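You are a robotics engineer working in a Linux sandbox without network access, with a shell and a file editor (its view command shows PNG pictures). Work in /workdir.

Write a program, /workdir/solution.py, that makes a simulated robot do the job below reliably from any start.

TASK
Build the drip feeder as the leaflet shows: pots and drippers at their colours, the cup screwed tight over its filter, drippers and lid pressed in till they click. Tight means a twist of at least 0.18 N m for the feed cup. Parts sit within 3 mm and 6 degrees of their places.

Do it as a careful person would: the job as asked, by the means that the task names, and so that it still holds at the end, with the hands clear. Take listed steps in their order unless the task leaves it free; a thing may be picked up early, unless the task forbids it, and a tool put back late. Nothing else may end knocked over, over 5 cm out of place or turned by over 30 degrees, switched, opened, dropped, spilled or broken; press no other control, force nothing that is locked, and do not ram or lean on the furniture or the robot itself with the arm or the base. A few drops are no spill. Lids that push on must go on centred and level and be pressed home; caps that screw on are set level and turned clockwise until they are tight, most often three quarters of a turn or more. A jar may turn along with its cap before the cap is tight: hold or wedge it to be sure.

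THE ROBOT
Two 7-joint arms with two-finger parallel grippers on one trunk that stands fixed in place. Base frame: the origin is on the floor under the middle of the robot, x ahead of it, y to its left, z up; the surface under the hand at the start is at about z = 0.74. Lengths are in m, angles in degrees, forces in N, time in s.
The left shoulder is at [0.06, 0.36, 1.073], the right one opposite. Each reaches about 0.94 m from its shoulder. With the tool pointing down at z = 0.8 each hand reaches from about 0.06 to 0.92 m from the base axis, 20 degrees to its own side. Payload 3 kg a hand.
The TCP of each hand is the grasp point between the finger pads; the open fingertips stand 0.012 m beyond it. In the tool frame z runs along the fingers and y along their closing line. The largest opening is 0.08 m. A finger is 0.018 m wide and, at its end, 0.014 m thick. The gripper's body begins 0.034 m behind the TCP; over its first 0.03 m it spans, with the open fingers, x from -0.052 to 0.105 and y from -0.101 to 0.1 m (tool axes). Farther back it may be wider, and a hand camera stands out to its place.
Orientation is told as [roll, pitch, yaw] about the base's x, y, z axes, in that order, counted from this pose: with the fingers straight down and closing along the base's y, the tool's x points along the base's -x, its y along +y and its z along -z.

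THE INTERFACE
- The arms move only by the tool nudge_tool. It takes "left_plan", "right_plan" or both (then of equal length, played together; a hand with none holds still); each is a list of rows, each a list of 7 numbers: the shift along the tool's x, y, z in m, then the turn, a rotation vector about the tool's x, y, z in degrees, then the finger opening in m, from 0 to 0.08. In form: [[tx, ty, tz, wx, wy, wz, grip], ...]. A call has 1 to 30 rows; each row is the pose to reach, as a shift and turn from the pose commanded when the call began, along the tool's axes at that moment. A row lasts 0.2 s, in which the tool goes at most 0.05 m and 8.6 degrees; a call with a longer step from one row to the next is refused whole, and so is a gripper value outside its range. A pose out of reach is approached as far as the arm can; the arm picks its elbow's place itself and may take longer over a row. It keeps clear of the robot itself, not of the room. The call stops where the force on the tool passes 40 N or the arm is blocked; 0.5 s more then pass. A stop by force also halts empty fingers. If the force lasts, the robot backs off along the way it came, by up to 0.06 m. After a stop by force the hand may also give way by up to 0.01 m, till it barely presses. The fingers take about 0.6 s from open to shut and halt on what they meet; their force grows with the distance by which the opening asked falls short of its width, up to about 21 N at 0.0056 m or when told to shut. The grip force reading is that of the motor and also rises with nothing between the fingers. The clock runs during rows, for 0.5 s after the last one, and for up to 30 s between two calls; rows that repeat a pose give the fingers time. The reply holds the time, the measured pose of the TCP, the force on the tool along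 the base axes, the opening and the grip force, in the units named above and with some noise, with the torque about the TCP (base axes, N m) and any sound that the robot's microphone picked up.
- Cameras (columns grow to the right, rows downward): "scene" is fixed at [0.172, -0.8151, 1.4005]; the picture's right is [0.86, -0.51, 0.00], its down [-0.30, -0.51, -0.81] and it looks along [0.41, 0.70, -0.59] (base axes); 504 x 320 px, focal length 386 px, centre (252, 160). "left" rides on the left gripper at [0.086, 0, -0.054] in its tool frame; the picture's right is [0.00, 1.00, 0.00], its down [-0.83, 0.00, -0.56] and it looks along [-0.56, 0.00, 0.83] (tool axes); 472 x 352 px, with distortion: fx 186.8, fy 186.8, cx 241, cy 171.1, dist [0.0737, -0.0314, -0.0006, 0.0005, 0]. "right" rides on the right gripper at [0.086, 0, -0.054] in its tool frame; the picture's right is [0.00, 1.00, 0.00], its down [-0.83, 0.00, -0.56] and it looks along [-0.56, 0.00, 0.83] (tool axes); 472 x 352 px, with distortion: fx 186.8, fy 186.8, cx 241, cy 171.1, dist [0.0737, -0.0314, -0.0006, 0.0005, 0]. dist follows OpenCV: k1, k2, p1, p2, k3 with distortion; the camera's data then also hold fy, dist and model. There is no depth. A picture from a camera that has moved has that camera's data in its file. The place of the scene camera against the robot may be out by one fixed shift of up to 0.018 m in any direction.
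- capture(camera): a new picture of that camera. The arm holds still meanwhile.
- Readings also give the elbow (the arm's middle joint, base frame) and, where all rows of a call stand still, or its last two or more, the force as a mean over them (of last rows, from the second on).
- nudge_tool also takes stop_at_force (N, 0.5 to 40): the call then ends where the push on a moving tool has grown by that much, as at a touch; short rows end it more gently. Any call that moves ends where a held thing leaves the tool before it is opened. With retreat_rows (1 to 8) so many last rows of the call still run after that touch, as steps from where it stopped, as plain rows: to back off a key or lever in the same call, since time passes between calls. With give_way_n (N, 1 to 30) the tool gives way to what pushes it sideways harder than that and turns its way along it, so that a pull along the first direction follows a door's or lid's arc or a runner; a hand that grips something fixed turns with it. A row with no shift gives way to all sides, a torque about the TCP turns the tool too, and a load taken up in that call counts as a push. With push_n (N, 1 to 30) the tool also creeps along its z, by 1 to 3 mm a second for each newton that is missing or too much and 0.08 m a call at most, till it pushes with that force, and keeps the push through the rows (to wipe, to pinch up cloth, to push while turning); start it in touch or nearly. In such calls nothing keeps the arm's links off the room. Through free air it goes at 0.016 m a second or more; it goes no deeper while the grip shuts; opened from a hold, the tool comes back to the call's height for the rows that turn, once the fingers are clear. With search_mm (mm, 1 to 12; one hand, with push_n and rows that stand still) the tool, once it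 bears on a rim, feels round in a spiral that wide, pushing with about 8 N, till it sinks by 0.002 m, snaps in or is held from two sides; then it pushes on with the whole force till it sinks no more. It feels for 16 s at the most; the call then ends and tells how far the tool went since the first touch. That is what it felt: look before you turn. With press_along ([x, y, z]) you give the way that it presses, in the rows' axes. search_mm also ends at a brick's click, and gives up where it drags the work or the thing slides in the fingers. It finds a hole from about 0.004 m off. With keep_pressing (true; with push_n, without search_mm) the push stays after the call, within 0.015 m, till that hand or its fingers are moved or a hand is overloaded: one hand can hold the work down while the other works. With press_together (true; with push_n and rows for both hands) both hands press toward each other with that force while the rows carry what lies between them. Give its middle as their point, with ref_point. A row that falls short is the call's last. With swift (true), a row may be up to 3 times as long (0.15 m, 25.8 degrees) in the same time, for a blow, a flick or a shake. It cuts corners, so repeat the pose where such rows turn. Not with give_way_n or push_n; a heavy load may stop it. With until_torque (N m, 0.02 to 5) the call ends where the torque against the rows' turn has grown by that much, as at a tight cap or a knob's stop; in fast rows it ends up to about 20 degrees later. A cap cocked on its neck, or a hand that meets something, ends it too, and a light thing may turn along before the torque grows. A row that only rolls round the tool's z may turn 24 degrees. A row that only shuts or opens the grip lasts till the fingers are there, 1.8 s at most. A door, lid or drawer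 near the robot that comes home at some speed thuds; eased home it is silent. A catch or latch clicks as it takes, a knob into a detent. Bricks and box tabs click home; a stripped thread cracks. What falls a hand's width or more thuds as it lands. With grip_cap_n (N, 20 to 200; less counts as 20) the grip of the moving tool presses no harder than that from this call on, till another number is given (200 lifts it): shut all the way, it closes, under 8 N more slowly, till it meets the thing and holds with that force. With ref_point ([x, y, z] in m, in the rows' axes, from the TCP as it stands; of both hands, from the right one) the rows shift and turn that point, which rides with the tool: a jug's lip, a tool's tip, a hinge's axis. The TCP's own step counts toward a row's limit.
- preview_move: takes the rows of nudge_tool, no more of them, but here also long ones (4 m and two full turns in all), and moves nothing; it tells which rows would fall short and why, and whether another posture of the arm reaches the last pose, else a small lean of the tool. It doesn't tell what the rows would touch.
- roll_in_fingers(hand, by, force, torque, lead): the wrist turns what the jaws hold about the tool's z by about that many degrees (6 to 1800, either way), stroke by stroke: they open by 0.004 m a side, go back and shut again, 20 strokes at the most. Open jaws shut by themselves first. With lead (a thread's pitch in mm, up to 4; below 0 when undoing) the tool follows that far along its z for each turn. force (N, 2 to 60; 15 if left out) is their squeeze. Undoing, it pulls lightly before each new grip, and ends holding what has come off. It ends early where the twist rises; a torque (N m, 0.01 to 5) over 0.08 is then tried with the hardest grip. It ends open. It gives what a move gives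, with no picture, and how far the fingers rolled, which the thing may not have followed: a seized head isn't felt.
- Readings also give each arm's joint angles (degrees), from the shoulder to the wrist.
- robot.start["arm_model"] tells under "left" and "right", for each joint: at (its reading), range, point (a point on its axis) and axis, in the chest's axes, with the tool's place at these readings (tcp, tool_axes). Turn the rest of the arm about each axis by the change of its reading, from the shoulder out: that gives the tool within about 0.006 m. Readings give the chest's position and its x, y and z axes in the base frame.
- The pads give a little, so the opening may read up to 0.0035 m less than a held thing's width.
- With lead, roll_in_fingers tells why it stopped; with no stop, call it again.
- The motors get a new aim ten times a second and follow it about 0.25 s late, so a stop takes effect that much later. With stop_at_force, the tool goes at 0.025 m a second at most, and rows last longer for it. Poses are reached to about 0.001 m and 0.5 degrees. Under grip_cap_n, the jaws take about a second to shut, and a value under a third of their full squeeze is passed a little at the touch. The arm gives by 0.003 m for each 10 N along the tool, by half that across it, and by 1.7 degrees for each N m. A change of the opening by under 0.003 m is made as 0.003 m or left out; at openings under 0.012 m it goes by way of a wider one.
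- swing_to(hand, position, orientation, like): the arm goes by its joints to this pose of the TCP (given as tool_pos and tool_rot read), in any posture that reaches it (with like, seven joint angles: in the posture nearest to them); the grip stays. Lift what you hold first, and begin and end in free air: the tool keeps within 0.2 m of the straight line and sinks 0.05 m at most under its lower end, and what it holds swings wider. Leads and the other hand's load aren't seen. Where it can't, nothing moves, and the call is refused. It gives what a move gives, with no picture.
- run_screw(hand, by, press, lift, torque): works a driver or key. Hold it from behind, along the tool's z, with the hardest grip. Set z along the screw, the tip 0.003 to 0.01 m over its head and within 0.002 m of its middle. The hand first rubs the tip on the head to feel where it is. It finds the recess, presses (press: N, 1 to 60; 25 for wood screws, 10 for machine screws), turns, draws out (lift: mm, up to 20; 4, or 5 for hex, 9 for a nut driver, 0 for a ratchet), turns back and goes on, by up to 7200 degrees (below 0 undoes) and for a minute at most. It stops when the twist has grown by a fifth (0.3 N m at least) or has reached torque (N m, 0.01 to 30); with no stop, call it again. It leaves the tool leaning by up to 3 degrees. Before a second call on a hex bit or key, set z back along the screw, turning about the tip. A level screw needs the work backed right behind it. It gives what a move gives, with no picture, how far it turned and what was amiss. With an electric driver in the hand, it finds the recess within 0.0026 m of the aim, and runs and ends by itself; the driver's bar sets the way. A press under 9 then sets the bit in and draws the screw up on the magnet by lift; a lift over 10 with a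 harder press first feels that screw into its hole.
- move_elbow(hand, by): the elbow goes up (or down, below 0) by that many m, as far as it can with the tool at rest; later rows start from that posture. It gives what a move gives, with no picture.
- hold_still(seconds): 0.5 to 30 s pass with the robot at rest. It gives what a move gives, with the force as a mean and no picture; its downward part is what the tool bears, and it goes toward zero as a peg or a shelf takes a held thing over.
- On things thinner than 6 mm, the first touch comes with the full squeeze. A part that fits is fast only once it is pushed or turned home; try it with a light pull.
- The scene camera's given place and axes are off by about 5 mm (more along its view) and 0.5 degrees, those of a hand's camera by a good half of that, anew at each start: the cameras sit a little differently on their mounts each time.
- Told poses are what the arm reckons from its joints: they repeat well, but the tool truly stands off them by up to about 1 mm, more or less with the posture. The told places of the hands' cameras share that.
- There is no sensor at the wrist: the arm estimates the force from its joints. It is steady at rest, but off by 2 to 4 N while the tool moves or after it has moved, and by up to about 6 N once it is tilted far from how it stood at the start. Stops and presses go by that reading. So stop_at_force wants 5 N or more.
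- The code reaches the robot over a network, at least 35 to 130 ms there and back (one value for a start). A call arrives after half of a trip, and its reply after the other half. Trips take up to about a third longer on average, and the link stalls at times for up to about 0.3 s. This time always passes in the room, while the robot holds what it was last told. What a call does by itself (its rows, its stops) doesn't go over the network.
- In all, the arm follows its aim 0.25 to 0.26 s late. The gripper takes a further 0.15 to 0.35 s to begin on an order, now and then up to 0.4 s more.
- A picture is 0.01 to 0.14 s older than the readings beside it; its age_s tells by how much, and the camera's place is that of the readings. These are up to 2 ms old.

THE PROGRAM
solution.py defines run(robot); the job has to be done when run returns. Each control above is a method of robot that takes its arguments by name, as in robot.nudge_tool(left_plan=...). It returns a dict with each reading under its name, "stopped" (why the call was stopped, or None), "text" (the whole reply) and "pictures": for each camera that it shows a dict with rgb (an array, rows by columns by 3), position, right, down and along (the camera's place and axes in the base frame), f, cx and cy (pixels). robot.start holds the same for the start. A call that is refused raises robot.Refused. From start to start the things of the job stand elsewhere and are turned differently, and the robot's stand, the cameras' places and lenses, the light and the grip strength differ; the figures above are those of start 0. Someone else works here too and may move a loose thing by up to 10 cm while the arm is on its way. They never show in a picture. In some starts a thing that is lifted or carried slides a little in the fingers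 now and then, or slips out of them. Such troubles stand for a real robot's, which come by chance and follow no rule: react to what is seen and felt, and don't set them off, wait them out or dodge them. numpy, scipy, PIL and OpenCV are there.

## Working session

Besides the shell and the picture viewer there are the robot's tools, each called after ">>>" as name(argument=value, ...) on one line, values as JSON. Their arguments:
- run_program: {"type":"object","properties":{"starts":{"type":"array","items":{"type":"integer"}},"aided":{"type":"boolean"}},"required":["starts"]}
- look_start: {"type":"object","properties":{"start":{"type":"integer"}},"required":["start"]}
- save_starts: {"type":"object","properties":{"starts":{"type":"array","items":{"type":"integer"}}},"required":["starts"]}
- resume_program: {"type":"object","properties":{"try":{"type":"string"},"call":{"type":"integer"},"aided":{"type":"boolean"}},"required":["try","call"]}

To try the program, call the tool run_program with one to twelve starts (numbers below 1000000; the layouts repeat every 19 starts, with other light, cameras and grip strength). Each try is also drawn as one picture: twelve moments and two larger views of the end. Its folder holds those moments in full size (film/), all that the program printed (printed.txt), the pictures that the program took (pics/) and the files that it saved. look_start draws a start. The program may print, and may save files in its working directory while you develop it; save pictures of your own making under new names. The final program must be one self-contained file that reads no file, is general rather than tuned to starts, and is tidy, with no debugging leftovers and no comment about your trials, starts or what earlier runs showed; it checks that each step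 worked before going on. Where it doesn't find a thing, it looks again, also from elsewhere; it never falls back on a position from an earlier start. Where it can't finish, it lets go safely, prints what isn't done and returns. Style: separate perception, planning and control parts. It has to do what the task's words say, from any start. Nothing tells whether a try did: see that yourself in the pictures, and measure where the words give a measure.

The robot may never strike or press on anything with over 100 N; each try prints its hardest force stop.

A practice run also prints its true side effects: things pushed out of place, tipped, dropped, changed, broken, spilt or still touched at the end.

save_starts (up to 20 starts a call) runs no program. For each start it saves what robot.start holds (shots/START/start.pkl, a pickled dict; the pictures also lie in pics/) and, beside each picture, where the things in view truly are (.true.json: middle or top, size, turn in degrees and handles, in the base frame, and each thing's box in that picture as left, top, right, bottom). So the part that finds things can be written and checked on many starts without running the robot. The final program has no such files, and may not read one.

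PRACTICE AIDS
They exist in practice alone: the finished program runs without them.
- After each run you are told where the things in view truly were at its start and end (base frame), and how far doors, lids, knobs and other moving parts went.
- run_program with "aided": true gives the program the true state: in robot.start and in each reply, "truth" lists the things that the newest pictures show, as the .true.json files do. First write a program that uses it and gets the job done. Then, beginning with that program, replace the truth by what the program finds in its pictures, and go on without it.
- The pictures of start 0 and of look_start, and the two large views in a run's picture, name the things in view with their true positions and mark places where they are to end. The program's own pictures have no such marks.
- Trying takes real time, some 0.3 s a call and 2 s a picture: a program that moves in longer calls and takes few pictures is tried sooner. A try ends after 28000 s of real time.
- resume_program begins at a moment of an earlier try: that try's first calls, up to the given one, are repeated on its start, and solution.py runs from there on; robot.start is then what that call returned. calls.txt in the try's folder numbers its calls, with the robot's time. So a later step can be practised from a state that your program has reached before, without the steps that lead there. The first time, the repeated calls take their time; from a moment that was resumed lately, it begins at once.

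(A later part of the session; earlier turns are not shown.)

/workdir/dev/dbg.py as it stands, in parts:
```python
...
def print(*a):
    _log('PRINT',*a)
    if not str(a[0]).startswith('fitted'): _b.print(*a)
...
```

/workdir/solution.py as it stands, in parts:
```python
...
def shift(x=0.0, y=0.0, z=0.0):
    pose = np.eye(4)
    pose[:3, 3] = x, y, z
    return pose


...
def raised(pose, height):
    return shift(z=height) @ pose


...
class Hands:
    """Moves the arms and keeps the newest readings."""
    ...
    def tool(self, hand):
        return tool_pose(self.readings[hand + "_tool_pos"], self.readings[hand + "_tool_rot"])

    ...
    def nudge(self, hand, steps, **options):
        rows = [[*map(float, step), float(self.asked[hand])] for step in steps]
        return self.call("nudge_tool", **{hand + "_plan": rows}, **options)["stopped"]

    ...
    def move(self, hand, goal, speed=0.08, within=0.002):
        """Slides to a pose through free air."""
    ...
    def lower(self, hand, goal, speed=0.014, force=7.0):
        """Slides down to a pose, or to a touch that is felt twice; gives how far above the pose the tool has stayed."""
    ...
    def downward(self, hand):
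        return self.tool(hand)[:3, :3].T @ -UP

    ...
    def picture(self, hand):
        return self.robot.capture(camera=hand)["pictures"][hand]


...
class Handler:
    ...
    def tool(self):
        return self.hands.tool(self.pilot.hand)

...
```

View /workdir/view/m.png

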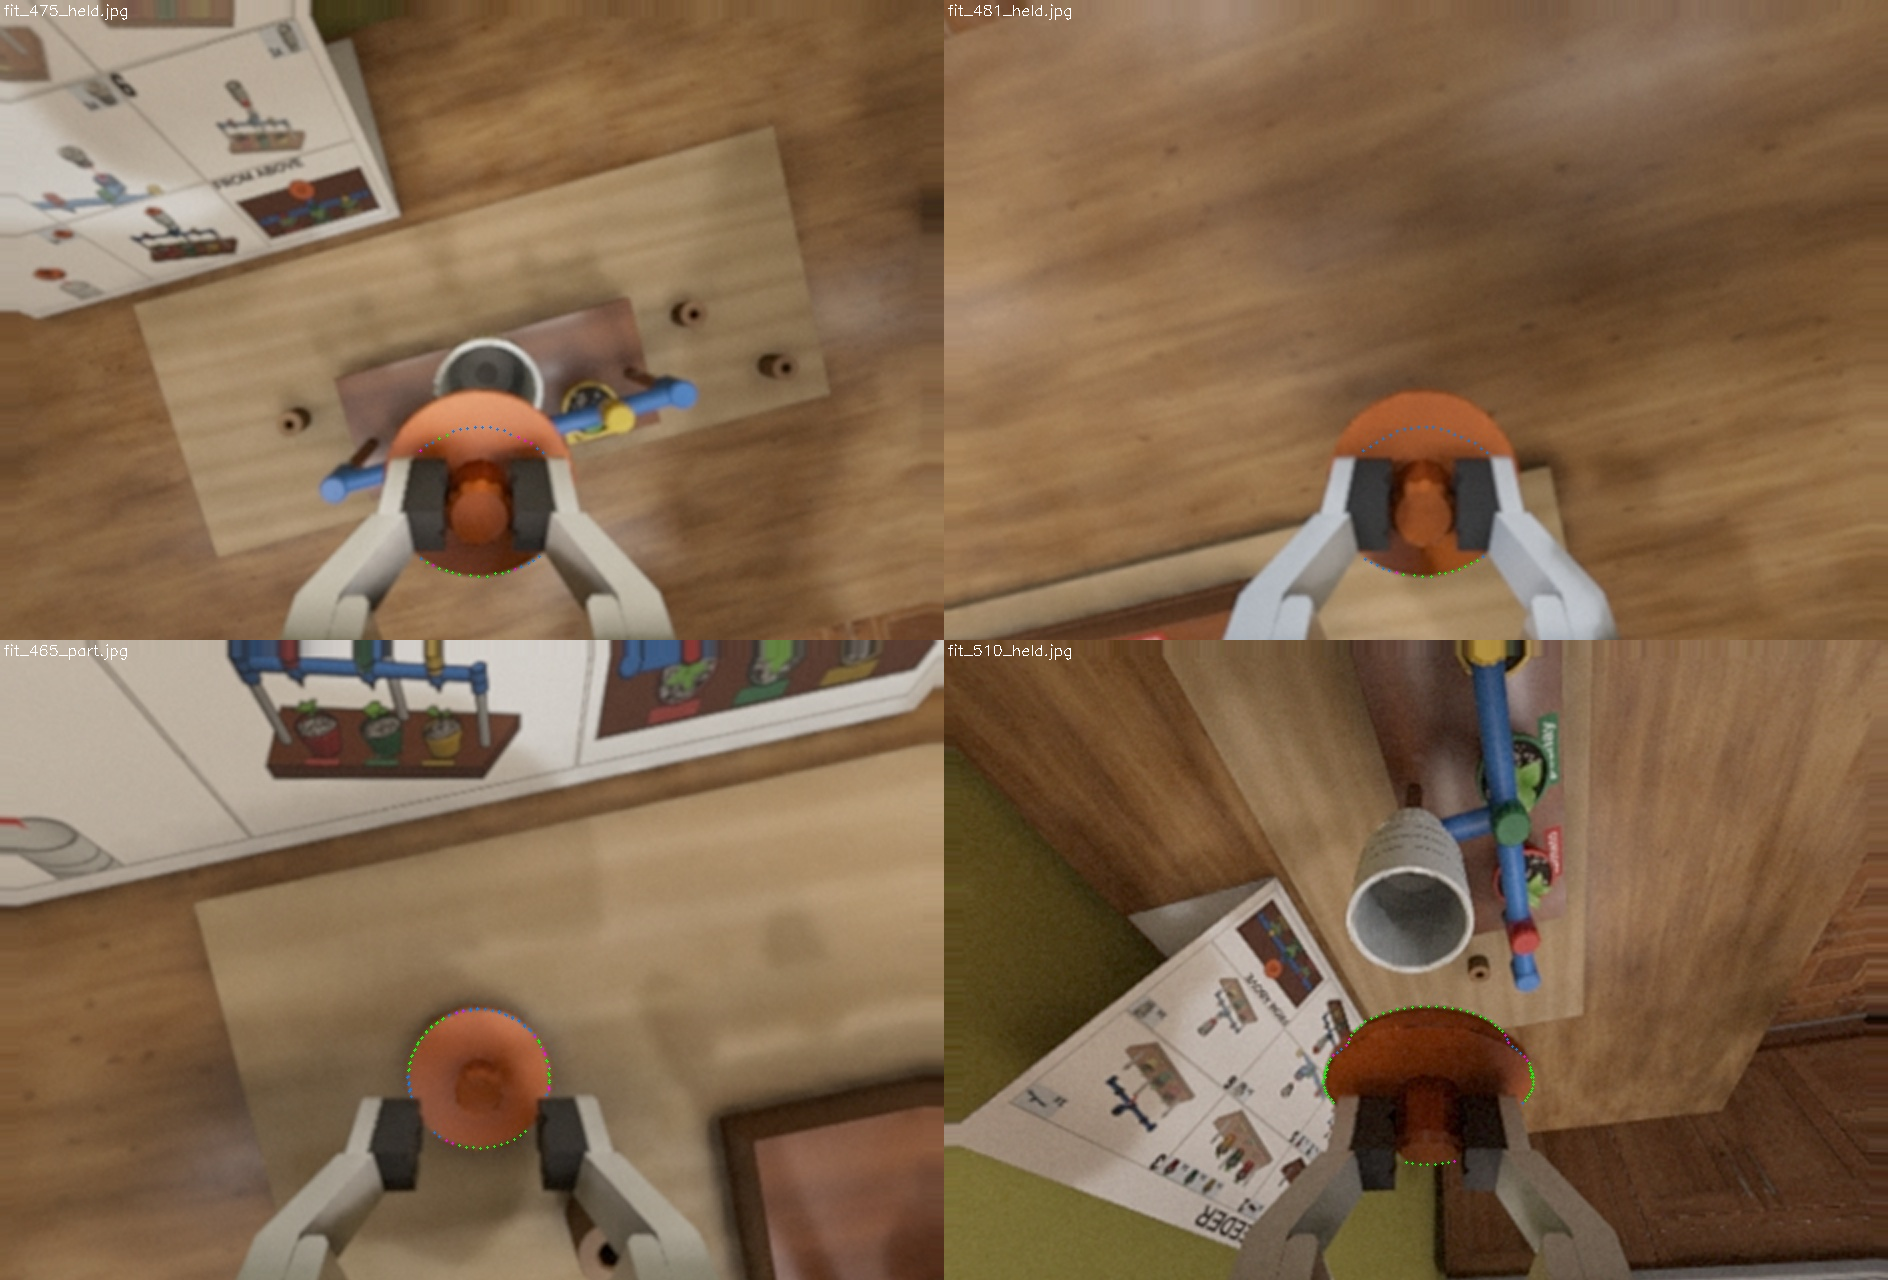

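```bash
cd /workdir/runs; grep -v "remeasure board\|slide miss\| search " 016_start14/log.txt | cut -c1-175 | grep -v "seated.*True\|fitted the" | awk '/PLAN rail/{p=1} p' | head -130
```

```text
[159 208s] PLAN rail right c0.2 tilt0 lean0 w16/30 final=True 2.1s
[165 217s]   settle rail 0.71 0.0 [-2.3,-0.5,0.5] ERR[-1.4,-0.5,0.5] tilt 0.1/0
[168 220s]   settle rail 0.62 0.0 [0.0,-0.0,-0.0] ERR[-1.4,-0.5,0.5] tilt 0.2/0
[178 233s]   held rail shares [0.48,0.49] d [1.5,-0.6,0.0] [0.2,-0.1,-0.1] ERR[-2.2,-0.6,-0.2] tilt 0.5/1
[178 233s]   remeasure stand True 0.75 0.52 [-4.2,-1.9,-0.3] [-0.1,-0.3,-0.0] [642.8,-101.1,772.4]
[181 236s]   held rail shares [0.48,0.49] d [1.6,-0.6,0.1] [0.1,0.1,-0.2] ERR[-2.2,-0.1,-0.3] tilt 1.0/1
[181 236s]   remeasure stand True 0.71 0.49 [-0.7,0.3,0.4] [0.0,-0.2,-0.0] [642.1,-100.8,772.9]
[184 240s]     nudge 7.0 [0.6671, -0.1001, 0.8866] [-0.8, -0.8, 2.2] 0.0149 stopped in row 6 (right hand): TOUCH
[185 241s]     nudge 7.0 [0.6666, -0.1002, 0.8863] [0.2, -0.9, 0.1] 0.0149 stopped in row 3 (right hand): TOUCH
[186 246s]     nudge 9.0 [0.6678, -0.1001, 0.8794] [-0.2, 0.6, 3.0] 0.0149 the right tool went since the first touch: [0.0009, 0.0, -0.0071] stopped in row 3 (right hand): it 
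[186 246s] PRINT rail: it stuck 5 mm over its seat
[192 251s]   held rail shares [0.31,0.49] d [0.4,-0.1,0.0] [2.2,-2.7,-0.0] ERR[-1.7,0.1,0.1] tilt 2.4/2
[192 251s]   remeasure stand True 0.85 0.57 [1.5,0.1,-0.2] [0.0,-0.1,-0.0] [643.6,-100.7,772.7]
[195 254s]   held rail shares [0.36,0.52] d [0.3,-0.1,0.2] [2.3,-2.4,-0.1] ERR[-2.1,0.3,-0.4] tilt 1.2/2
[195 254s]   remeasure stand True 0.77 0.52 [-1.2,0.4,-0.0] [-0.1,-0.1,-0.0] [642.5,-100.3,772.6]
[199 259s]     nudge 7.0 [0.6669, -0.0997, 0.8866] [0.7, -1.0, 1.8] 0.0149 stopped in row 6 (right hand): TOUCH
[200 260s]     nudge 7.0 [0.6664, -0.0999, 0.8867] [1.4, -1.0, 0.5] 0.0149 stopped in row 4 (right hand): TOUCH
[201 263s]     nudge 9.0 [0.6671, -0.1, 0.8793] [-0.9, -2.2, 2.6] 0.0149 the right tool went since the first touch: [-0.0003, -0.0003, -0.0063] stopped in row 3 (right hand): 
[201 263s] PRINT rail: it stuck 5 mm over its seat
[208 273s]   held rail shares [0.4,0.55] d [0.1,-0.1,0.1] [2.5,-1.6,-0.2] ERR[-0.9,1.0,-0.4] tilt 2.9/3
[211 278s]     nudge 7.0 [0.4268, 0.1615, 0.7659] [-0.9, -1.9, 1.9] 0.0149 stopped in row 5 (right hand): TOUCH
[212 279s]     nudge 7.0 [0.4266, 0.1603, 0.7659] [0.1, -0.7, 0.6] 0.0149 stopped in row 3 (right hand): TOUCH
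[217 284s]   settle rail 0.85 0.1 [-1.4,-1.1,-1.9] ERR[-1.0,0.8,0.1] tilt 4.6/5
[217 284s] PLAN rail right c0.0 tilt5 lean0 w16/30 final=True 2.3s
[221 289s]   settle rail 0.85 0.1 [-0.1,-0.1,-0.0] ERR[-1.1,0.7,0.1] tilt 4.8/5
[224 292s]   settle rail 0.8 0.1 [-0.1,0.2,-0.4] ERR[-1.2,0.9,-0.3] tilt 5.0/5
[233 306s]   held rail shares [0.48,0.48] d [0.6,0.2,-0.2] [0.2,-0.7,0.1] ERR[-2.0,0.0,-0.3] tilt 0.7/2
[233 306s]   remeasure stand True 0.81 0.56 [1.0,-0.5,0.0] [0.0,-0.0,-0.0] [643.5,-100.8,772.6]
[236 308s]   held rail shares [0.5,0.51] d [0.7,0.2,-0.2] [0.3,-0.5,0.1] ERR[-1.7,-0.2,0.0] tilt 1.5/2
[236 308s]   remeasure stand True 0.72 0.5 [-1.1,0.1,0.1] [0.0,-0.0,-0.0] [642.4,-100.8,772.7]
[240 314s]     nudge 7.0 [0.6673, -0.1001, 0.8868] [0.0, 0.1, 3.6] 0.0149 stopped in row 5 (right hand): TOUCH
[241 315s]     nudge 7.0 [0.6677, -0.1003, 0.8861] [0.0, -0.5, 0.8] 0.0149 stopped in row 3 (right hand): TOUCH
[242 319s]     nudge 9.0 [0.6689, -0.0999, 0.8786] [1.1, 0.9, 1.6] 0.0149 the right tool went since the first touch: [0.0008, 0.0001, -0.0072] stopped in row 3 (right hand): i
[242 319s] PRINT rail: it stuck 4 mm over its seat
[248 324s]   held rail shares [0.32,0.5] d [-0.0,-0.1,0.0] [2.1,-3.6,0.1] ERR[-1.9,-0.1,0.4] tilt 2.9/2
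[248 324s]   remeasure stand True 0.85 0.58 [0.9,-0.1,-0.0] [0.0,-0.1,0.0] [643.3,-100.9,772.7]
[251 327s]   held rail shares [0.43,0.53] d [-0.1,-0.1,0.2] [2.1,-3.6,-0.0] ERR[-1.9,0.2,0.0] tilt 1.6/2
[251 327s]   remeasure stand True 0.79 0.53 [-0.7,0.4,-0.1] [-0.1,0.1,-0.0] [642.6,-100.5,772.6]
[254 331s]     nudge 7.0 [0.6678, -0.1005, 0.8864] [-0.8, -0.1, 1.7] 0.0149 stopped in row 5 (right hand): TOUCH
[255 333s]     nudge 7.0 [0.6678, -0.1004, 0.8864] [-1.0, 0.4, 1.3] 0.0149 stopped in row 3 (right hand): TOUCH
[256 336s]     nudge 9.0 [0.6691, -0.1003, 0.8794] [0.5, -0.9, 1.9] 0.0149 the right tool went since the first touch: [0.0012, 0.0002, -0.007] stopped in row 3 (right hand): i
[256 336s] PRINT rail: it stuck 6 mm over its seat
[263 346s]   held rail shares [0.42,0.55] d [0.1,-0.1,0.2] [2.3,-1.1,0.1] ERR[-1.3,1.3,-0.3] tilt 2.4/2
[266 350s]     nudge 7.0 [0.4267, 0.1608, 0.7658] [2.1, 0.3, 0.9] 0.0151 stopped in row 5 (right hand): TOUCH
[267 352s]     nudge 7.0 [0.4273, 0.1603, 0.7657] [1.4, 0.0, 0.8] 0.0151 stopped in row 3 (right hand): TOUCH
[272 357s]   settle rail 0.86 0.1 [-1.9,-1.9,-2.0] ERR[-0.8,0.1,-0.0] tilt 4.7/5
[272 357s] PLAN rail right c0.0 tilt5 lean0 w16/30 final=True 2.6s
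[276 362s]   settle rail 0.87 0.1 [-0.1,0.0,-0.2] ERR[-0.9,0.1,-0.2] tilt 4.9/5
[279 365s]   settle rail 0.81 0.1 [-0.1,0.0,-0.0] ERR[-1.0,0.2,-0.2] tilt 5.0/5
[288 379s]   held rail shares [0.47,0.47] d [0.6,-0.5,-0.1] [0.2,-0.7,-0.0] ERR[-2.2,-0.3,0.1] tilt 0.4/1
[288 379s]   remeasure stand True 0.83 0.57 [0.7,-0.2,-0.1] [0.0,0.0,-0.0] [643.3,-100.7,772.4]
[291 381s]   held rail shares [0.51,0.52] d [0.7,-0.6,-0.0] [0.3,-0.5,-0.1] ERR[-1.5,-0.9,-0.5] tilt 1.7/2
[291 381s]   remeasure stand True 0.75 0.52 [-1.1,-0.3,0.2] [0.0,-0.0,0.1] [642.2,-101.0,772.6]
[293 384s]     nudge 7.0 [0.6679, -0.1014, 0.8873] [0.8, -0.9, 1.0] 0.0149 stopped in row 6 (right hand): TOUCH
[294 386s]     nudge 7.0 [0.6679, -0.101, 0.8873] [0.7, -0.7, 1.6] 0.0149 stopped in row 3 (right hand): TOUCH
[295 390s]     nudge 9.0 [0.669, -0.0999, 0.8796] [1.0, -0.9, 2.1] 0.0149 the right tool went since the first touch: [0.0009, 0.0011, -0.0074] stopped in row 3 (right hand): i
[295 390s] PRINT rail: it stuck 5 mm over its seat
[301 395s]   held rail shares [0.38,0.48] d [-0.1,-0.0,-0.2] [-2.0,-2.2,-0.1] ERR[-2.2,-0.3,0.4] tilt 2.4/2
[301 395s]   remeasure stand True 0.82 0.57 [1.2,0.1,-0.1] [0.0,-0.0,-0.0] [643.4,-100.8,772.5]
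[304 398s]   held rail shares [0.5,0.53] d [-0.1,-0.0,-0.1] [-1.8,-2.0,-0.1] ERR[-1.3,-0.5,-0.3] tilt 1.8/3
[304 398s]   remeasure stand True 0.76 0.5 [-0.8,-0.0,-0.0] [0.0,0.0,-0.0] [642.6,-100.8,772.5]
[308 403s]     nudge 7.0 [0.6683, -0.1007, 0.886] [3.0, -1.9, 1.5] 0.0151 stopped in row 6 (right hand): TOUCH
[309 405s]     nudge 7.0 [0.6689, -0.1006, 0.886] [1.6, -0.7, 2.4] 0.0151 stopped in row 4 (right hand): TOUCH
[310 408s]     nudge 9.0 [0.6695, -0.0998, 0.8798] [1.3, 1.3, 2.0] 0.0149 the right tool went since the first touch: [0.0005, 0.0008, -0.0063] stopped in row 3 (right hand): i
[310 408s] PRINT rail: it stuck 5 mm over its seat
[317 416s]   held rail shares [0.5,0.53] d [0.0,0.0,-0.0] [-1.5,-1.8,0.1] ERR[-1.9,0.2,0.0] tilt 2.5/2
[326 428s]   settle rail 0.8 0.0 [-1.7,-0.8,-0.2] ERR[-1.4,-0.7,0.5] tilt 0.1/0
[326 428s] PLAN rail right c0.0 tilt0 lean0 w16/30 final=True 2.1s
[330 437s]   settle rail 0.87 0.0 [0.8,0.9,-0.2] ERR[-0.5,0.2,0.3] tilt 0.0/0
[333 439s]   settle rail 0.81 0.0 [0.1,0.0,0.1] ERR[-0.4,0.2,0.3] tilt 0.1/0
[343 452s]   held rail shares [0.53,0.54] d [-0.3,-0.7,0.3] [0.2,0.8,0.2] ERR[0.2,0.2,0.2] tilt 0.6/2
[343 452s]   remeasure stand True 0.86 1.27 [4.9,0.6,0.2] [0.1,0.2,0.1] [647.5,-100.2,772.7]
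[346 455s]   held rail shares [0.55,0.54] d [-0.3,-0.7,0.4] [0.3,0.8,0.2] ERR[-0.1,0.3,-0.6] tilt 1.0/2
[346 455s]   remeasure stand True 0.87 1.04 [0.4,0.4,-0.2] [-0.1,0.3,0.0] [647.8,-99.8,772.5]
[355 466s] PLAN red dripper left c8.9 tilt7 lean70 w10/24 final=False 7.3s
[364 487s]   settle red dripper 0.8 0.0 [-0.9,0.7,-0.1] ERR[0.7,0.5,0.2] tilt 77.0/77
[368 491s]   settle red dripper 0.8 0.0 [-0.1,0.1,-0.6] ERR[0.6,0.6,-0.4] tilt 77.0/77
[379 506s]   held red dripper shares [0.51,0.53] d [-0.8,0.2,-0.2] [0.0,0.5,-0.5] ERR[0.7,1.0,-0.7] tilt 77.3/78
[387 516s]   settle red dripper 0.82 0.0 [-0.1,0.7,0.6] ERR[0.7,1.5,0.4] tilt 77.0/77
[387 516s] PLAN red dripper left c4.2 tilt37 lean40 w21/35 final=True 4.0s
[392 525s]   settle red dripper 0.82 0.0 [0.7,-0.5,0.3] ERR[1.5,1.0,0.7] tilt 77.0/77
[395 527s]   settle red dripper 0.82 0.0 [-0.3,0.3,-0.0] ERR[1.2,1.3,0.7] tilt 77.0/77
[405 543s]   held red dripper shares [0.6,0.62] d [0.7,0.2,-0.1] [-0.0,-1.2,-0.1] ERR[2.7,2.0,-1.4] tilt 1.3/1
[405 543s]   remeasure rail True 0.72 0.68 [1.7,1.7,-0.1] [-0.3,0.2,-0.3] ERR[1.6,1.9,-0.3] tilt 0.7/1
[408 546s]   held red dripper shares [0.68,0.64] d [0.6,0.2,-0.3] [-0.2,-1.0,0.1] ERR[2.2,1.7,-1.5] tilt 1.2/2
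[408 546s]   remeasure rail True 0.5 0.44 [0.0,-0.8,-0.1] [-0.3,0.1,0.2] ERR[1.7,1.3,-0.4] tilt 0.8/1
[412 551s]     nudge 7.0 [0.6505, -0.0113, 0.9175] [0.2, 0.4, -0.3] 0.0209 stopped in row 8 (left hand): TOUCH
[420 563s]   remeasure rail True 0.91 0.95 [-1.6,-0.5,0.7] [0.0,-0.0,-0.0] ERR[0.0,0.8,0.3] tilt 0.8/1
[424 569s]     nudge 7.0 [0.6486, -0.0141, 0.9076] [1.4, 0.1, 1.9] 0.0 stopped in row 6 (left hand): TOUCH
[426 574s]     nudge 26.0 [0.6488, -0.0139, 0.9064] [-3.9, 3.2, 23.6] 0.0 heard: snap
[432 581s] PLAN green dripper right c4.9 tilt27 lean50 w21/35 final=True 4.3s
[441 598s]   settle green dripper 0.88 0.0 [0.1,0.3,0.1] ERR[-1.1,0.1,0.4] tilt 77.0/77
[441 598s] PRINT green dripper: there is no room for the hand
[441 598s] PLAN green dripper right c6.0 tilt17 lean60 w21/35 final=True 4.4s
[445 606s]   settle green dripper 0.89 0.0 [0.1,0.1,0.0] ERR[-1.0,0.2,0.4] tilt 77.0/77
[448 608s]   settle green dripper 0.76 0.0 [0.2,-0.0,-0.1] ERR[-0.8,0.2,0.3] tilt 77.0/77
[450 612s]     nudge 8.0 [0.5425, -0.4539, 0.7633] [1.0, -0.7, 1.8] 0.035 stopped in row 11 (right hand): TOUCH
[451 613s]     nudge 8.0 [0.5425, -0.4538, 0.7633] [0.5, -0.9, 0.9] 0.035 stopped in row 3 (right hand): TOUCH
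[451 613s] PRINT green dripper: the grasp failed, 4 mm short and 0 mm wide
[453 616s] PLAN green dripper right c6.1 tilt17 lean60 w21/35 final=True 4.4s
[457 627s]   settle green dripper 0.85 0.0 [-2.4,0.5,-0.1] ERR[-3.2,0.7,0.2] tilt 77.0/77
[460 630s]   settle green dripper 0.83 0.0 [-0.0,0.0,0.3] ERR[-3.2,0.7,0.4] tilt 77.0/77
[470 647s]   held green dripper shares [0.85,0.88] d [1.5,0.5,-2.0] [-0.3,-0.6,0.2] ERR[0.5,-0.7,-1.8] tilt 1.7/2
[470 647s]   remeasure rail True 0.88 0.37 [-1.0,-1.5,-0.0] [0.1,-0.1,0.0] ERR[-1.0,-0.7,0.3] tilt 0.8/1
[473 650s]   held green dripper shares [0.66,0.74] d [1.5,0.5,-2.0] [-0.3,-0.5,0.3] ERR[-0.8,-0.1,-1.7] tilt 0.7/1
[473 650s]   remeasure rail True 0.86 0.3 [0.3,-0.1,0.3] [0.1,-0.0,0.2] ERR[-0.7,-0.7,0.6] tilt 0.7/1
[484 667s]   remeasure rail True 0.73 0.7 [-1.2,0.6,-0.8] [0.1,-0.2,-0.1] ERR[-2.0,-0.2,-0.1] tilt 0.9/1
[489 678s]     nudge 26.0 [0.6457, -0.0993, 0.9064] [-7.9, -2.9, 26.0] 0.0 heard: snap
[495 684s] PLAN yellow dripper right c2.0 tilt20 lean10 w21/35 final=True 4.4s
[501 696s]   settle yellow dripper 0.67 0.25 [-2.3,0.4,-3.0] ERR[-2.1,1.6,-3.9] tilt 25.0/32
[504 698s]   settle yellow dripper 0.78 0.1 [0.8,-1.6,5.6] ERR[-1.3,-0.1,1.8] tilt 34.7/32
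[514 714s]   held yellow dripper shares [0.9,0.9] d [1.1,-1.0,1.5] [1.5,1.9,0.2] ERR[-0.3,-0.3,-0.3] tilt 1.8/3
[514 714s]   remeasure rail True 0.94 0.85 [1.1,0.3,-0.5] [0.2,0.1,-0.1] ERR[-0.9,-0.0,-0.6] tilt 0.8/1
[517 717s]   held yellow dripper shares [0.8,0.7] d [0.8,-1.0,1.5] [1.4,0.8,0.2] ERR[0.7,0.6,-1.0] tilt 1.6/1
[517 717s]   remeasure rail True 0.81 0.65 [0.2,0.2,-0.2] [-0.0,-0.0,0.1] ERR[-0.7,0.3,-0.8] tilt 0.8/1
[521 724s]     nudge 7.0 [0.6491, -0.1848, 0.9019] [1.7, -0.8, 2.4] 0.0204 stopped in row 14 (right hand): TOUCH
[530 734s]   remeasure rail True 0.94 0.72 [0.0,-0.2,0.0] [0.1,-0.0,0.1] ERR[-0.7,0.1,-0.7] tilt 0.8/1
[535 744s]     nudge 26.0 [0.6477, -0.1847, 0.9062] [-6.7, -2.4, 26.0] 0.0 heard: snap
[541 751s]   seated yellow dripper False 0.8 0.09 [-1.5,1.0,2.5] 1.3 ERR[-0.5,0.0,-1.4] tilt 0.8/1
[550 761s]   remeasure rail True 0.91 2.02 [-0.2,-0.2,0.4] [0.1,-0.0,0.0] ERR[-0.9,-0.2,-0.3] tilt 0.9/1
[550 761s] PLAN filter left c1.1 tilt0 lean0 w34/48 final=True 2.8s
[559 775s]   settle filter 0.93 0.0 [-1.0,0.6,0.1] ERR[0.5,0.3,0.1] tilt 0.0/0
[562 777s]   settle filter 0.91 0.0 [-0.3,0.2,0.2] ERR[0.3,0.5,0.3] tilt 0.0/0
[571 790s]   held filter shares [0.6,0.6] d [-0.1,-0.1,-0.2] [0.2,-1.8,0.0] ERR[0.6,-0.5,0.1] tilt 2.7/1
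[571 790s]   remeasure rail True 0.89 0.63 [1.0,-0.5,-0.2] [0.1,0.1,-0.1] ERR[0.1,-0.7,-0.5] tilt 0.8/1
[574 793s]   held filter shares [0.67,0.68] d [0.3,-0.1,-0.4] [0.1,-1.2,0.0] ERR[-0.5,-1.2,0.2] tilt 0.1/1
[574 793s]   remeasure rail True 0.71 0.41 [-0.4,0.0,0.4] [0.2,0.1,-0.0] ERR[-0.2,-0.8,-0.2] tilt 0.7/1
[583 805s] PLAN cup right c4.5 tilt50 lean40 w58/72 final=False 8.0s
[592 825s]   settle cup 0.88 0.0 [0.0,-0.7,-0.3] ERR[-0.9,-0.5,-0.3] tilt 90.0/90
[595 828s]   settle cup 0.88 0.0 [0.1,0.0,-0.1] ERR[-0.8,-0.5,-0.4] tilt 90.0/90
```

```bash
cd /workdir/runs/016_start14; grep -n "search_mm\|push_n" calls.txt | head -3 | cut -c1-250; sed -n 183,190p calls.txt | cut -c1-200; grep "nudge 9.0" log.txt | head -2; grep -v "remeasure board\|slide miss\| search " log.txt | cut -c1-175 | grep -v "seated.*True\|fitted the" | tail -32 | head -26
```

```text
183 238.1 s nudge_tool
184 239.8 s nudge_tool
185 241.1 s nudge_tool
186 245.5 s nudge_tool
187 247.2 s nudge_tool
188 248.8 s nudge_tool
189 249.6 s swing_to
190 250.4 s nudge_tool
[186 246s]     nudge 9.0 [0.6678, -0.1001, 0.8794] [-0.2, 0.6, 3.0] 0.0149 the right tool went since the first touch: [0.0009, 0.0, -0.0071] stopped in row 3 (right hand): it sank and bears again, or is held from two sides
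[201 263s]     nudge 9.0 [0.6671, -0.1, 0.8793] [-0.9, -2.2, 2.6] 0.0149 the right tool went since the first touch: [-0.0003, -0.0003, -0.0063] stopped in row 3 (right hand): it sank and bears again, or is held from two sides
[574 793s]   remeasure rail True 0.71 0.41 [-0.4,0.0,0.4] [0.2,0.1,-0.0] ERR[-0.2,-0.8,-0.2] tilt 0.7/1
[583 805s] PLAN cup right c4.5 tilt50 lean40 w58/72 final=False 8.0s
[592 825s]   settle cup 0.88 0.0 [0.0,-0.7,-0.3] ERR[-0.9,-0.5,-0.3] tilt 90.0/90
[595 828s]   settle cup 0.88 0.0 [0.1,0.0,-0.1] ERR[-0.8,-0.5,-0.4] tilt 90.0/90
[607 848s]   held cup shares [0.04,0.06] d [0.8,0.2,-0.4] [-0.3,0.6,0.2] ERR[-0.7,0.1,1.9] tilt 0.9/1
[616 859s]   settle cup 0.51 0.0 [-3.2,-1.3,-1.0] ERR[-1.3,-0.6,0.5] tilt 0.0/0
[625 870s] PLAN cup right c0.0 tilt0 lean0 w58/72 final=True 2.3s
[630 877s]   settle cup 0.86 0.0 [0.2,0.8,-0.8] ERR[-0.7,0.7,-0.3] tilt 0.1/0
[633 879s]   settle cup 0.8 0.0 [0.2,0.2,-0.2] ERR[-0.4,0.8,-0.5] tilt 0.0/0
[643 894s]   held cup shares [0.58,0.52] d [-0.8,-0.5,-0.1] [-0.1,0.3,-0.0] ERR[0.3,0.9,-0.6] tilt 0.4/1
[643 894s]   remeasure rail True 0.92 0.61 [-0.6,0.8,-0.2] [-0.1,-0.1,0.1] ERR[-0.8,0.2,-0.3] tilt 0.8/1
[646 897s]   held cup shares [0.5,0.42] d [-0.8,-0.4,-0.1] [-0.2,0.2,-0.0] ERR[-0.6,1.1,-0.9] tilt 0.8/1
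[646 897s]   remeasure rail True 0.87 0.57 [-0.1,0.1,0.3] [-0.1,-0.0,-0.0] ERR[-0.9,0.3,0.0] tilt 0.8/1
[651 932s]     roll_ 360 [0.706, -0.1008, 0.9553] [0.4, -1.3, 0.1] 0.0725 fingers rolled: 360.0 strokes: 4
[652 969s]     roll_ 360 [0.7072, -0.102, 0.9528] [0.8, -1.7, -0.1] 0.0722 fingers rolled: 323.0 strokes: 5 stopped: the twist at the wrist rose to the torque asked for
[657 975s] PLAN lid left c0.7 tilt10 lean10 w18/32 final=True 1.2s
[666 989s]   settle lid 0.98 0.0 [-0.6,1.1,-0.2] ERR[0.2,0.5,0.0] tilt 0.0/0
[669 991s]   settle lid 0.89 0.0 [0.1,0.0,-0.4] ERR[0.3,0.5,-0.4] tilt 0.0/0
[679 1005s]   held lid shares [0.46,0.47] d [0.9,0.1,-1.5] [0.2,5.1,-0.1] ERR[2.3,3.1,1.1] tilt 5.1/1
[679 1005s]   remeasure cup True 0.84 0.44 [2.0,0.3,-0.0] [-0.3,-0.1,-0.0] ERR[1.4,0.8,0.1] tilt 0.9/1
[679 1005s] PRINT lid: there is no room for the hand
[679 1005s] PRINT lid: there is no room for the hand
[679 1005s] PRINT lid: there is no place to set it down
[679 1005s] PRINT lid: there is no place to set it down
[679 1005s] PRINT lid: there is no place to set it down
[679 1005s] PRINT lid: there is no place to set it down
```

```bash
cd /workdir/runs; grep -h "slide miss" 016_start*/log.txt | awk '{print $5,$6,$7}' | python3 -c "
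import sys,ast,numpy as np
A=[];B=[]
for l in sys.stdin:
    p=l.split(); (A if len(p)==2 else B).append(ast.literal_eval(p[0])+ast.literal_eval(p[1]))
for X in A,B:
    X=np.abs(np.array(X)); print(len(X)); print(np.percentile(X,[50,90,99,100],axis=0).round(2))
"; grep "END" 016_start*/log.txt; ls -la --time-style=full-iso 016_start*/log.txt 016_start*/calls.txt; grep -h "nudge 9.0" 016_start*/log.txt 015*/log.txt | sed 's/.*hand): //' | sort | uniq -c
```

```text
458
[[0.3  0.2  0.3  0.06 0.07 0.06]
 [0.7  0.6  0.7  0.28 0.25 0.28]
 [1.   0.94 4.37 0.45 0.37 0.41]
 [1.2  1.1  5.1  0.63 0.47 0.51]]
69
[[0.2  0.3  0.5  0.12 0.15 0.16]
 [0.6  0.62 2.84 0.3  0.29 0.33]
 [0.8  0.9  3.33 0.47 0.46 0.4 ]
 [0.8  0.9  3.6  0.55 0.55 0.42]]
016_start14/log.txt:[682 1010s] END real 889 cpu 91
016_start3/log.txt:[552 861s] END real 771 cpu 64
016_start4/log.txt:[339 496s] END real 474 cpu 61
016_start6/log.txt:[408 586s] END real 578 cpu 56
-rw-r--r-- 1 agent agent 14984 1970-01-01 00:00:00.000000000 +0000 016_start14/calls.txt
-rw-r--r-- 1 agent agent 35947 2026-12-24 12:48:04.370842736 +0000 016_start14/log.txt
-rw-r--r-- 1 agent agent 12060 1970-01-01 00:00:00.000000000 +0000 016_start3/calls.txt
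-rw-r--r-- 1 agent agent 25872 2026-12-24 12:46:06.427956886 +0000 016_start3/log.txt
-rw-r--r-- 1 agent agent  7310 1970-01-01 00:00:00.000000000 +0000 016_start4/calls.txt
-rw-r--r-- 1 agent agent 16632 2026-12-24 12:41:09.851805029 +0000 016_start4/log.txt
-rw-r--r-- 1 agent agent  8832 1970-01-01 00:00:00.000000000 +0000 016_start6/calls.txt
-rw-r--r-- 1 agent agent 18179 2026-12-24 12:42:54.126605282 +0000 016_start6/log.txt
      1 [191 281s]     nudge 9.0 [0.7276, -0.1851, 0.8096] [-0.9, -2.9, 4.9] 0.0521 the right tool went since the first touch: [-0.0036, -0.0001, -0.0003]
      1 [243 360s]     nudge 9.0 [0.6744, 0.1289, 0.8283] [1.1, -2.1, 6.6] 0.0522 the left tool went since the first touch: [-0.0093, -0.004, 0.001]
     16 it sank and bears again, or is held from two sides
```

```bash
cd /workdir; cat dev/parts/p0*.py dev/parts/p1*.py dev/parts/p2*.py dev/parts/p5*.py dev/parts/p7*.py > solution.py; cat >> solution.py <<'E'

def run(robot):
    h=Hands(robot); hand='right'; h.asked[hand]=0.0
    def show(tag):
        r=h.readings; print(tag,r['clock'],r[hand+'_tool_pos'],r[hand+'_tool_rot'],r[hand+'_force'],r[hand+'_ft_torque'],r.get('stopped'),[ (t['centre'],t.get('tilt'),t.get('yaw')) for t in r.get('truth',[]) if 'rail' in t['name'] or 'stand' in t['name']])
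    show('start')
    R=h.tool(hand)[:3,:3].T
    for amp in (0.0015,0.003):
        t=np.linspace(0,2*np.pi,13)[1:]
        rows=np.c_[np.c_[amp*np.sin(t),0.0007*np.sin(2*t),0*t]@R.T,np.zeros((12,3))]
        h.nudge(hand,np.vstack([rows,rows[-1:]]),push_n=6.0,press_along=h.downward(hand).tolist()); show('wiggle')
    h.picture(hand); h.nudge(hand,np.zeros((2,6))); show('end')
E
```

```text
(no output)
```

>>> resume_program(try="016_start14", call=186, aided=true)

```text
start 14: the program ran to its end; ended at 253 s after 4 calls; force stops 0; side effects: drip rail is still touched; picture: runs/017_start14/film.png
truly, at the start (base frame, m): red seedling pot middle [0.575, -0.336, 0.787], turned -91.0 degrees; green seedling pot middle [0.514, 0.113, 0.778], turned -47.0 degrees; yellow seedling pot middle [0.633, 0.222, 0.787], turned -41.0 degrees; blue feed rail middle [0.803, -0.1, 0.766], turned -90.0 degrees; feed filter middle [0.714, 0.213, 0.764], turned 75.0 degrees; red dripper middle [0.691, 0.158, 0.757], turned 76.0 degrees; green dripper middle [0.529, -0.447, 0.748], turned 65.0 degrees; yellow dripper middle [0.68, -0.298, 0.77], turned 72.0 degrees; feed cup middle [0.689, -0.564, 0.769], turned -177.0 degrees; orange cup lid middle [0.807, 0.134, 0.763], turned -62.0 degrees; feeder stand middle [0.657, -0.1, 0.807], turned -90.0 degrees; muslin middle [0.646, -0.694, 0.757], its own corners [[0.753, -0.63, 0.741], [0.712, -0.735, 0.741], [0.673, -0.835, 0.761], [0.499, -0.622, 0.741]], 38% lying open; feeder board middle [0.71, -0.1, 0.756], turned -90.0 degrees
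truly, at the end (base frame, m): red seedling pot middle [0.632, -0.016, 0.795], turned -154.0 degrees; green seedling pot middle [0.632, -0.099, 0.795], turned -33.0 degrees; yellow seedling pot middle [0.631, -0.184, 0.795], turned 168.0 degrees; blue feed rail middle [0.674, -0.099, 0.871], turned -87.0 degrees; feed filter middle [0.714, 0.213, 0.764], turned 75.0 degrees; red dripper middle [0.691, 0.158, 0.757], turned 76.0 degrees; green dripper middle [0.529, -0.447, 0.748], turned 65.0 degrees; yellow dripper middle [0.68, -0.298, 0.77], turned 72.0 degrees; orange cup lid middle [0.807, 0.134, 0.763], turned -62.0 degrees; feeder stand middle [0.657, -0.1, 0.807], turned -90.0 degrees; feeder board middle [0.71, -0.1, 0.756], turned -90.0 degrees; feeder leaflet middle [0.984, 0.191, 0.873], turned -90.0 degrees
start 245.5 [0.6677, -0.1001, 0.8792] [-0.3, 0.2, -177.3] [-0.2, 0.6, 3.0] [-0.09, -0.01, 0.06] stopped in row 3 (right hand): it sank and bears again, or is held from two sides; the commanded pose is now the measured one [([0.676, -0.1, 0.875], 3, -88.0), ([0.657, -0.1, 0.807], 0, -90.0)]
wiggle 248.6 [0.6679, -0.1001, 0.8791] [-0.3, 0.2, -177.4] [1.0, -0.2, 5.4] [-0.17, 0.25, -0.08] None [([0.676, -0.1, 0.875], 3, -88.0), ([0.657, -0.1, 0.807], 0, -90.0)]
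wiggle 251.8 [0.6657, -0.0992, 0.8756] [0.0, -0.1, -177.0] [-4.5, 0.9, 4.1] [-0.25, 0.18, 0.19] None [([0.674, -0.099, 0.871], 2, -87.0), ([0.657, -0.1, 0.807], 0, -90.0)]
end 252.8 [0.6658, -0.0992, 0.8755] [0.0, 0.0, -177.0] [-4.4, 0.9, 4.0] [-0.23, 0.18, 0.19] None [([0.674, -0.099, 0.871], 2, -87.0), ([0.657, -0.1, 0.807], 0, -90.0)]
```

```bash
cd /workdir; cat dev/parts/p0*.py dev/parts/p1*.py dev/parts/p2*.py dev/parts/p5*.py dev/parts/p7*.py > dev/mini.py; cp dev/mini.py solution.py; cat >> solution.py <<'E'

def run(robot):
    h=Hands(robot); hand='right'; h.asked[hand]=0.0
    def show(tag):
        r=h.readings; print(tag,r['clock'],r[hand+'_tool_pos'],r[hand+'_tool_rot'],r[hand+'_force'],r[hand+'_ft_torque'],(r.get('stopped')or'')[:40],[ (t['centre'],t.get('tilt'),t.get('yaw')) for t in r.get('truth',[]) if 'rail' in t['name'] or 'stand' in t['name']])
    show('start')
    T=h.tool(hand)
    for dx,dy in ((0.001,0),(0.002,0),(0.003,0),(0.004,0),(0.005,0),(0.006,0)):
        h.move(hand,raised(h.tool(hand),0.003),0.03)
        h.move(hand,shift(dx,dy,0.003)@T,0.03,0.0004)
        s=h.lower(hand,shift(dx,dy,-0.008)@T)
        show(f'dx {dx} short {s:.4f}')
        h.move(hand,shift(dx,dy,0.003)@T,0.03)
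E
```

```text
(no output)
```

>>> resume_program(try="016_start14", call=185, aided=true)

```text
start 14: the program ran to its end; ended at 285 s after 34 calls; force stops 0; side effects: drip rail is still touched; picture: runs/018_start14/film.png
truly, at the start (base frame, m): red seedling pot middle [0.575, -0.336, 0.787], turned -91.0 degrees; green seedling pot middle [0.514, 0.113, 0.778], turned -47.0 degrees; yellow seedling pot middle [0.633, 0.222, 0.787], turned -41.0 degrees; blue feed rail middle [0.803, -0.1, 0.766], turned -90.0 degrees; feed filter middle [0.714, 0.213, 0.764], turned 75.0 degrees; red dripper middle [0.691, 0.158, 0.757], turned 76.0 degrees; green dripper middle [0.529, -0.447, 0.748], turned 65.0 degrees; yellow dripper middle [0.68, -0.298, 0.77], turned 72.0 degrees; feed cup middle [0.689, -0.564, 0.769], turned -177.0 degrees; orange cup lid middle [0.807, 0.134, 0.763], turned -62.0 degrees; feeder stand middle [0.657, -0.1, 0.807], turned -90.0 degrees; muslin middle [0.646, -0.694, 0.757], its own corners [[0.753, -0.63, 0.741], [0.712, -0.735, 0.741], [0.673, -0.835, 0.761], [0.499, -0.622, 0.741]], 38% lying open; feeder board middle [0.71, -0.1, 0.756], turned -90.0 degrees
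truly, at the end (base frame, m): red seedling pot middle [0.632, -0.016, 0.795], turned -154.0 degrees; green seedling pot middle [0.632, -0.099, 0.795], turned -33.0 degrees; yellow seedling pot middle [0.631, -0.184, 0.795], turned 168.0 degrees; blue feed rail middle [0.681, -0.101, 0.885], turned -90.0 degrees; feed filter middle [0.714, 0.213, 0.764], turned 75.0 degrees; red dripper middle [0.691, 0.158, 0.757], turned 76.0 degrees; green dripper middle [0.529, -0.447, 0.748], turned 65.0 degrees; yellow dripper middle [0.68, -0.298, 0.77], turned 72.0 degrees; feed cup middle [0.689, -0.564, 0.769], turned -177.0 degrees; orange cup lid middle [0.807, 0.134, 0.763], turned -62.0 degrees; feeder stand middle [0.656, -0.1, 0.807], turned -90.0 degrees; feeder board middle [0.71, -0.1, 0.756], turned -90.0 degrees; feeder leaflet middle [0.984, 0.191, 0.873], turned -90.0 degrees
start 241.1 [0.6669, -0.1003, 0.8865] [0.2, 1.1, -179.8] [0.2, -0.9, 0.1] [-0.04, 0.23, 0.19] stopped in row 3 (right hand): the force [([0.675, -0.1, 0.882], 0, -90.0), ([0.657, -0.1, 0.807], 0, -90.0)]
dx 0.001 short 0.0064 248.4 [0.6696, -0.0999, 0.8849] [0.1, 1.3, -179.8] [0.8, -1.5, 1.6] [-0.19, 0.12, -0.03] stopped in row 4 (right hand): the force [([0.678, -0.1, 0.88], 0, -90.0), ([0.656, -0.1, 0.807], 0, -90.0)]
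dx 0.002 short 0.0052 257.0 [0.6708, -0.0999, 0.8837] [0.2, 1.1, -179.8] [2.6, -1.0, 0.2] [-0.03, 0.13, -0.01] stopped in row 4 (right hand): the force [([0.679, -0.1, 0.879], 0, -90.0), ([0.656, -0.1, 0.807], 0, -90.0)]
dx 0.003 short 0.0044 263.5 [0.6718, -0.0999, 0.8829] [0.1, 1.4, -179.9] [1.1, -0.1, 2.4] [-0.06, 0.07, 0.05] stopped in row 4 (right hand): the force [([0.68, -0.1, 0.878], 0, -90.0), ([0.656, -0.1, 0.807], 0, -90.0)]
dx 0.004 short 0.0014 269.1 [0.6716, -0.1002, 0.8799] [-0.2, 1.4, -179.7] [4.0, -0.1, 2.4] [-0.03, 0.12, -0.06]  [([0.68, -0.1, 0.876], 1, -90.0), ([0.656, -0.1, 0.807], 0, -90.0)]
dx 0.005 short 0.0004 276.7 [0.6723, -0.1002, 0.8789] [0.0, 1.4, -180.0] [0.5, -0.4, 0.5] [0.04, -0.09, -0.21]  [([0.68, -0.1, 0.874], 1, -90.0), ([0.656, -0.1, 0.807], 0, -90.0)]
dx 0.006 short 0.0000 283.2 [0.673, -0.1007, 0.8785] [0.2, 1.0, -179.6] [-0.8, 1.6, 0.7] [-0.23, -0.18, -0.21]  [([0.681, -0.101, 0.874], 1, -90.0), ([0.656, -0.1, 0.807], 0, -90.0)]
```

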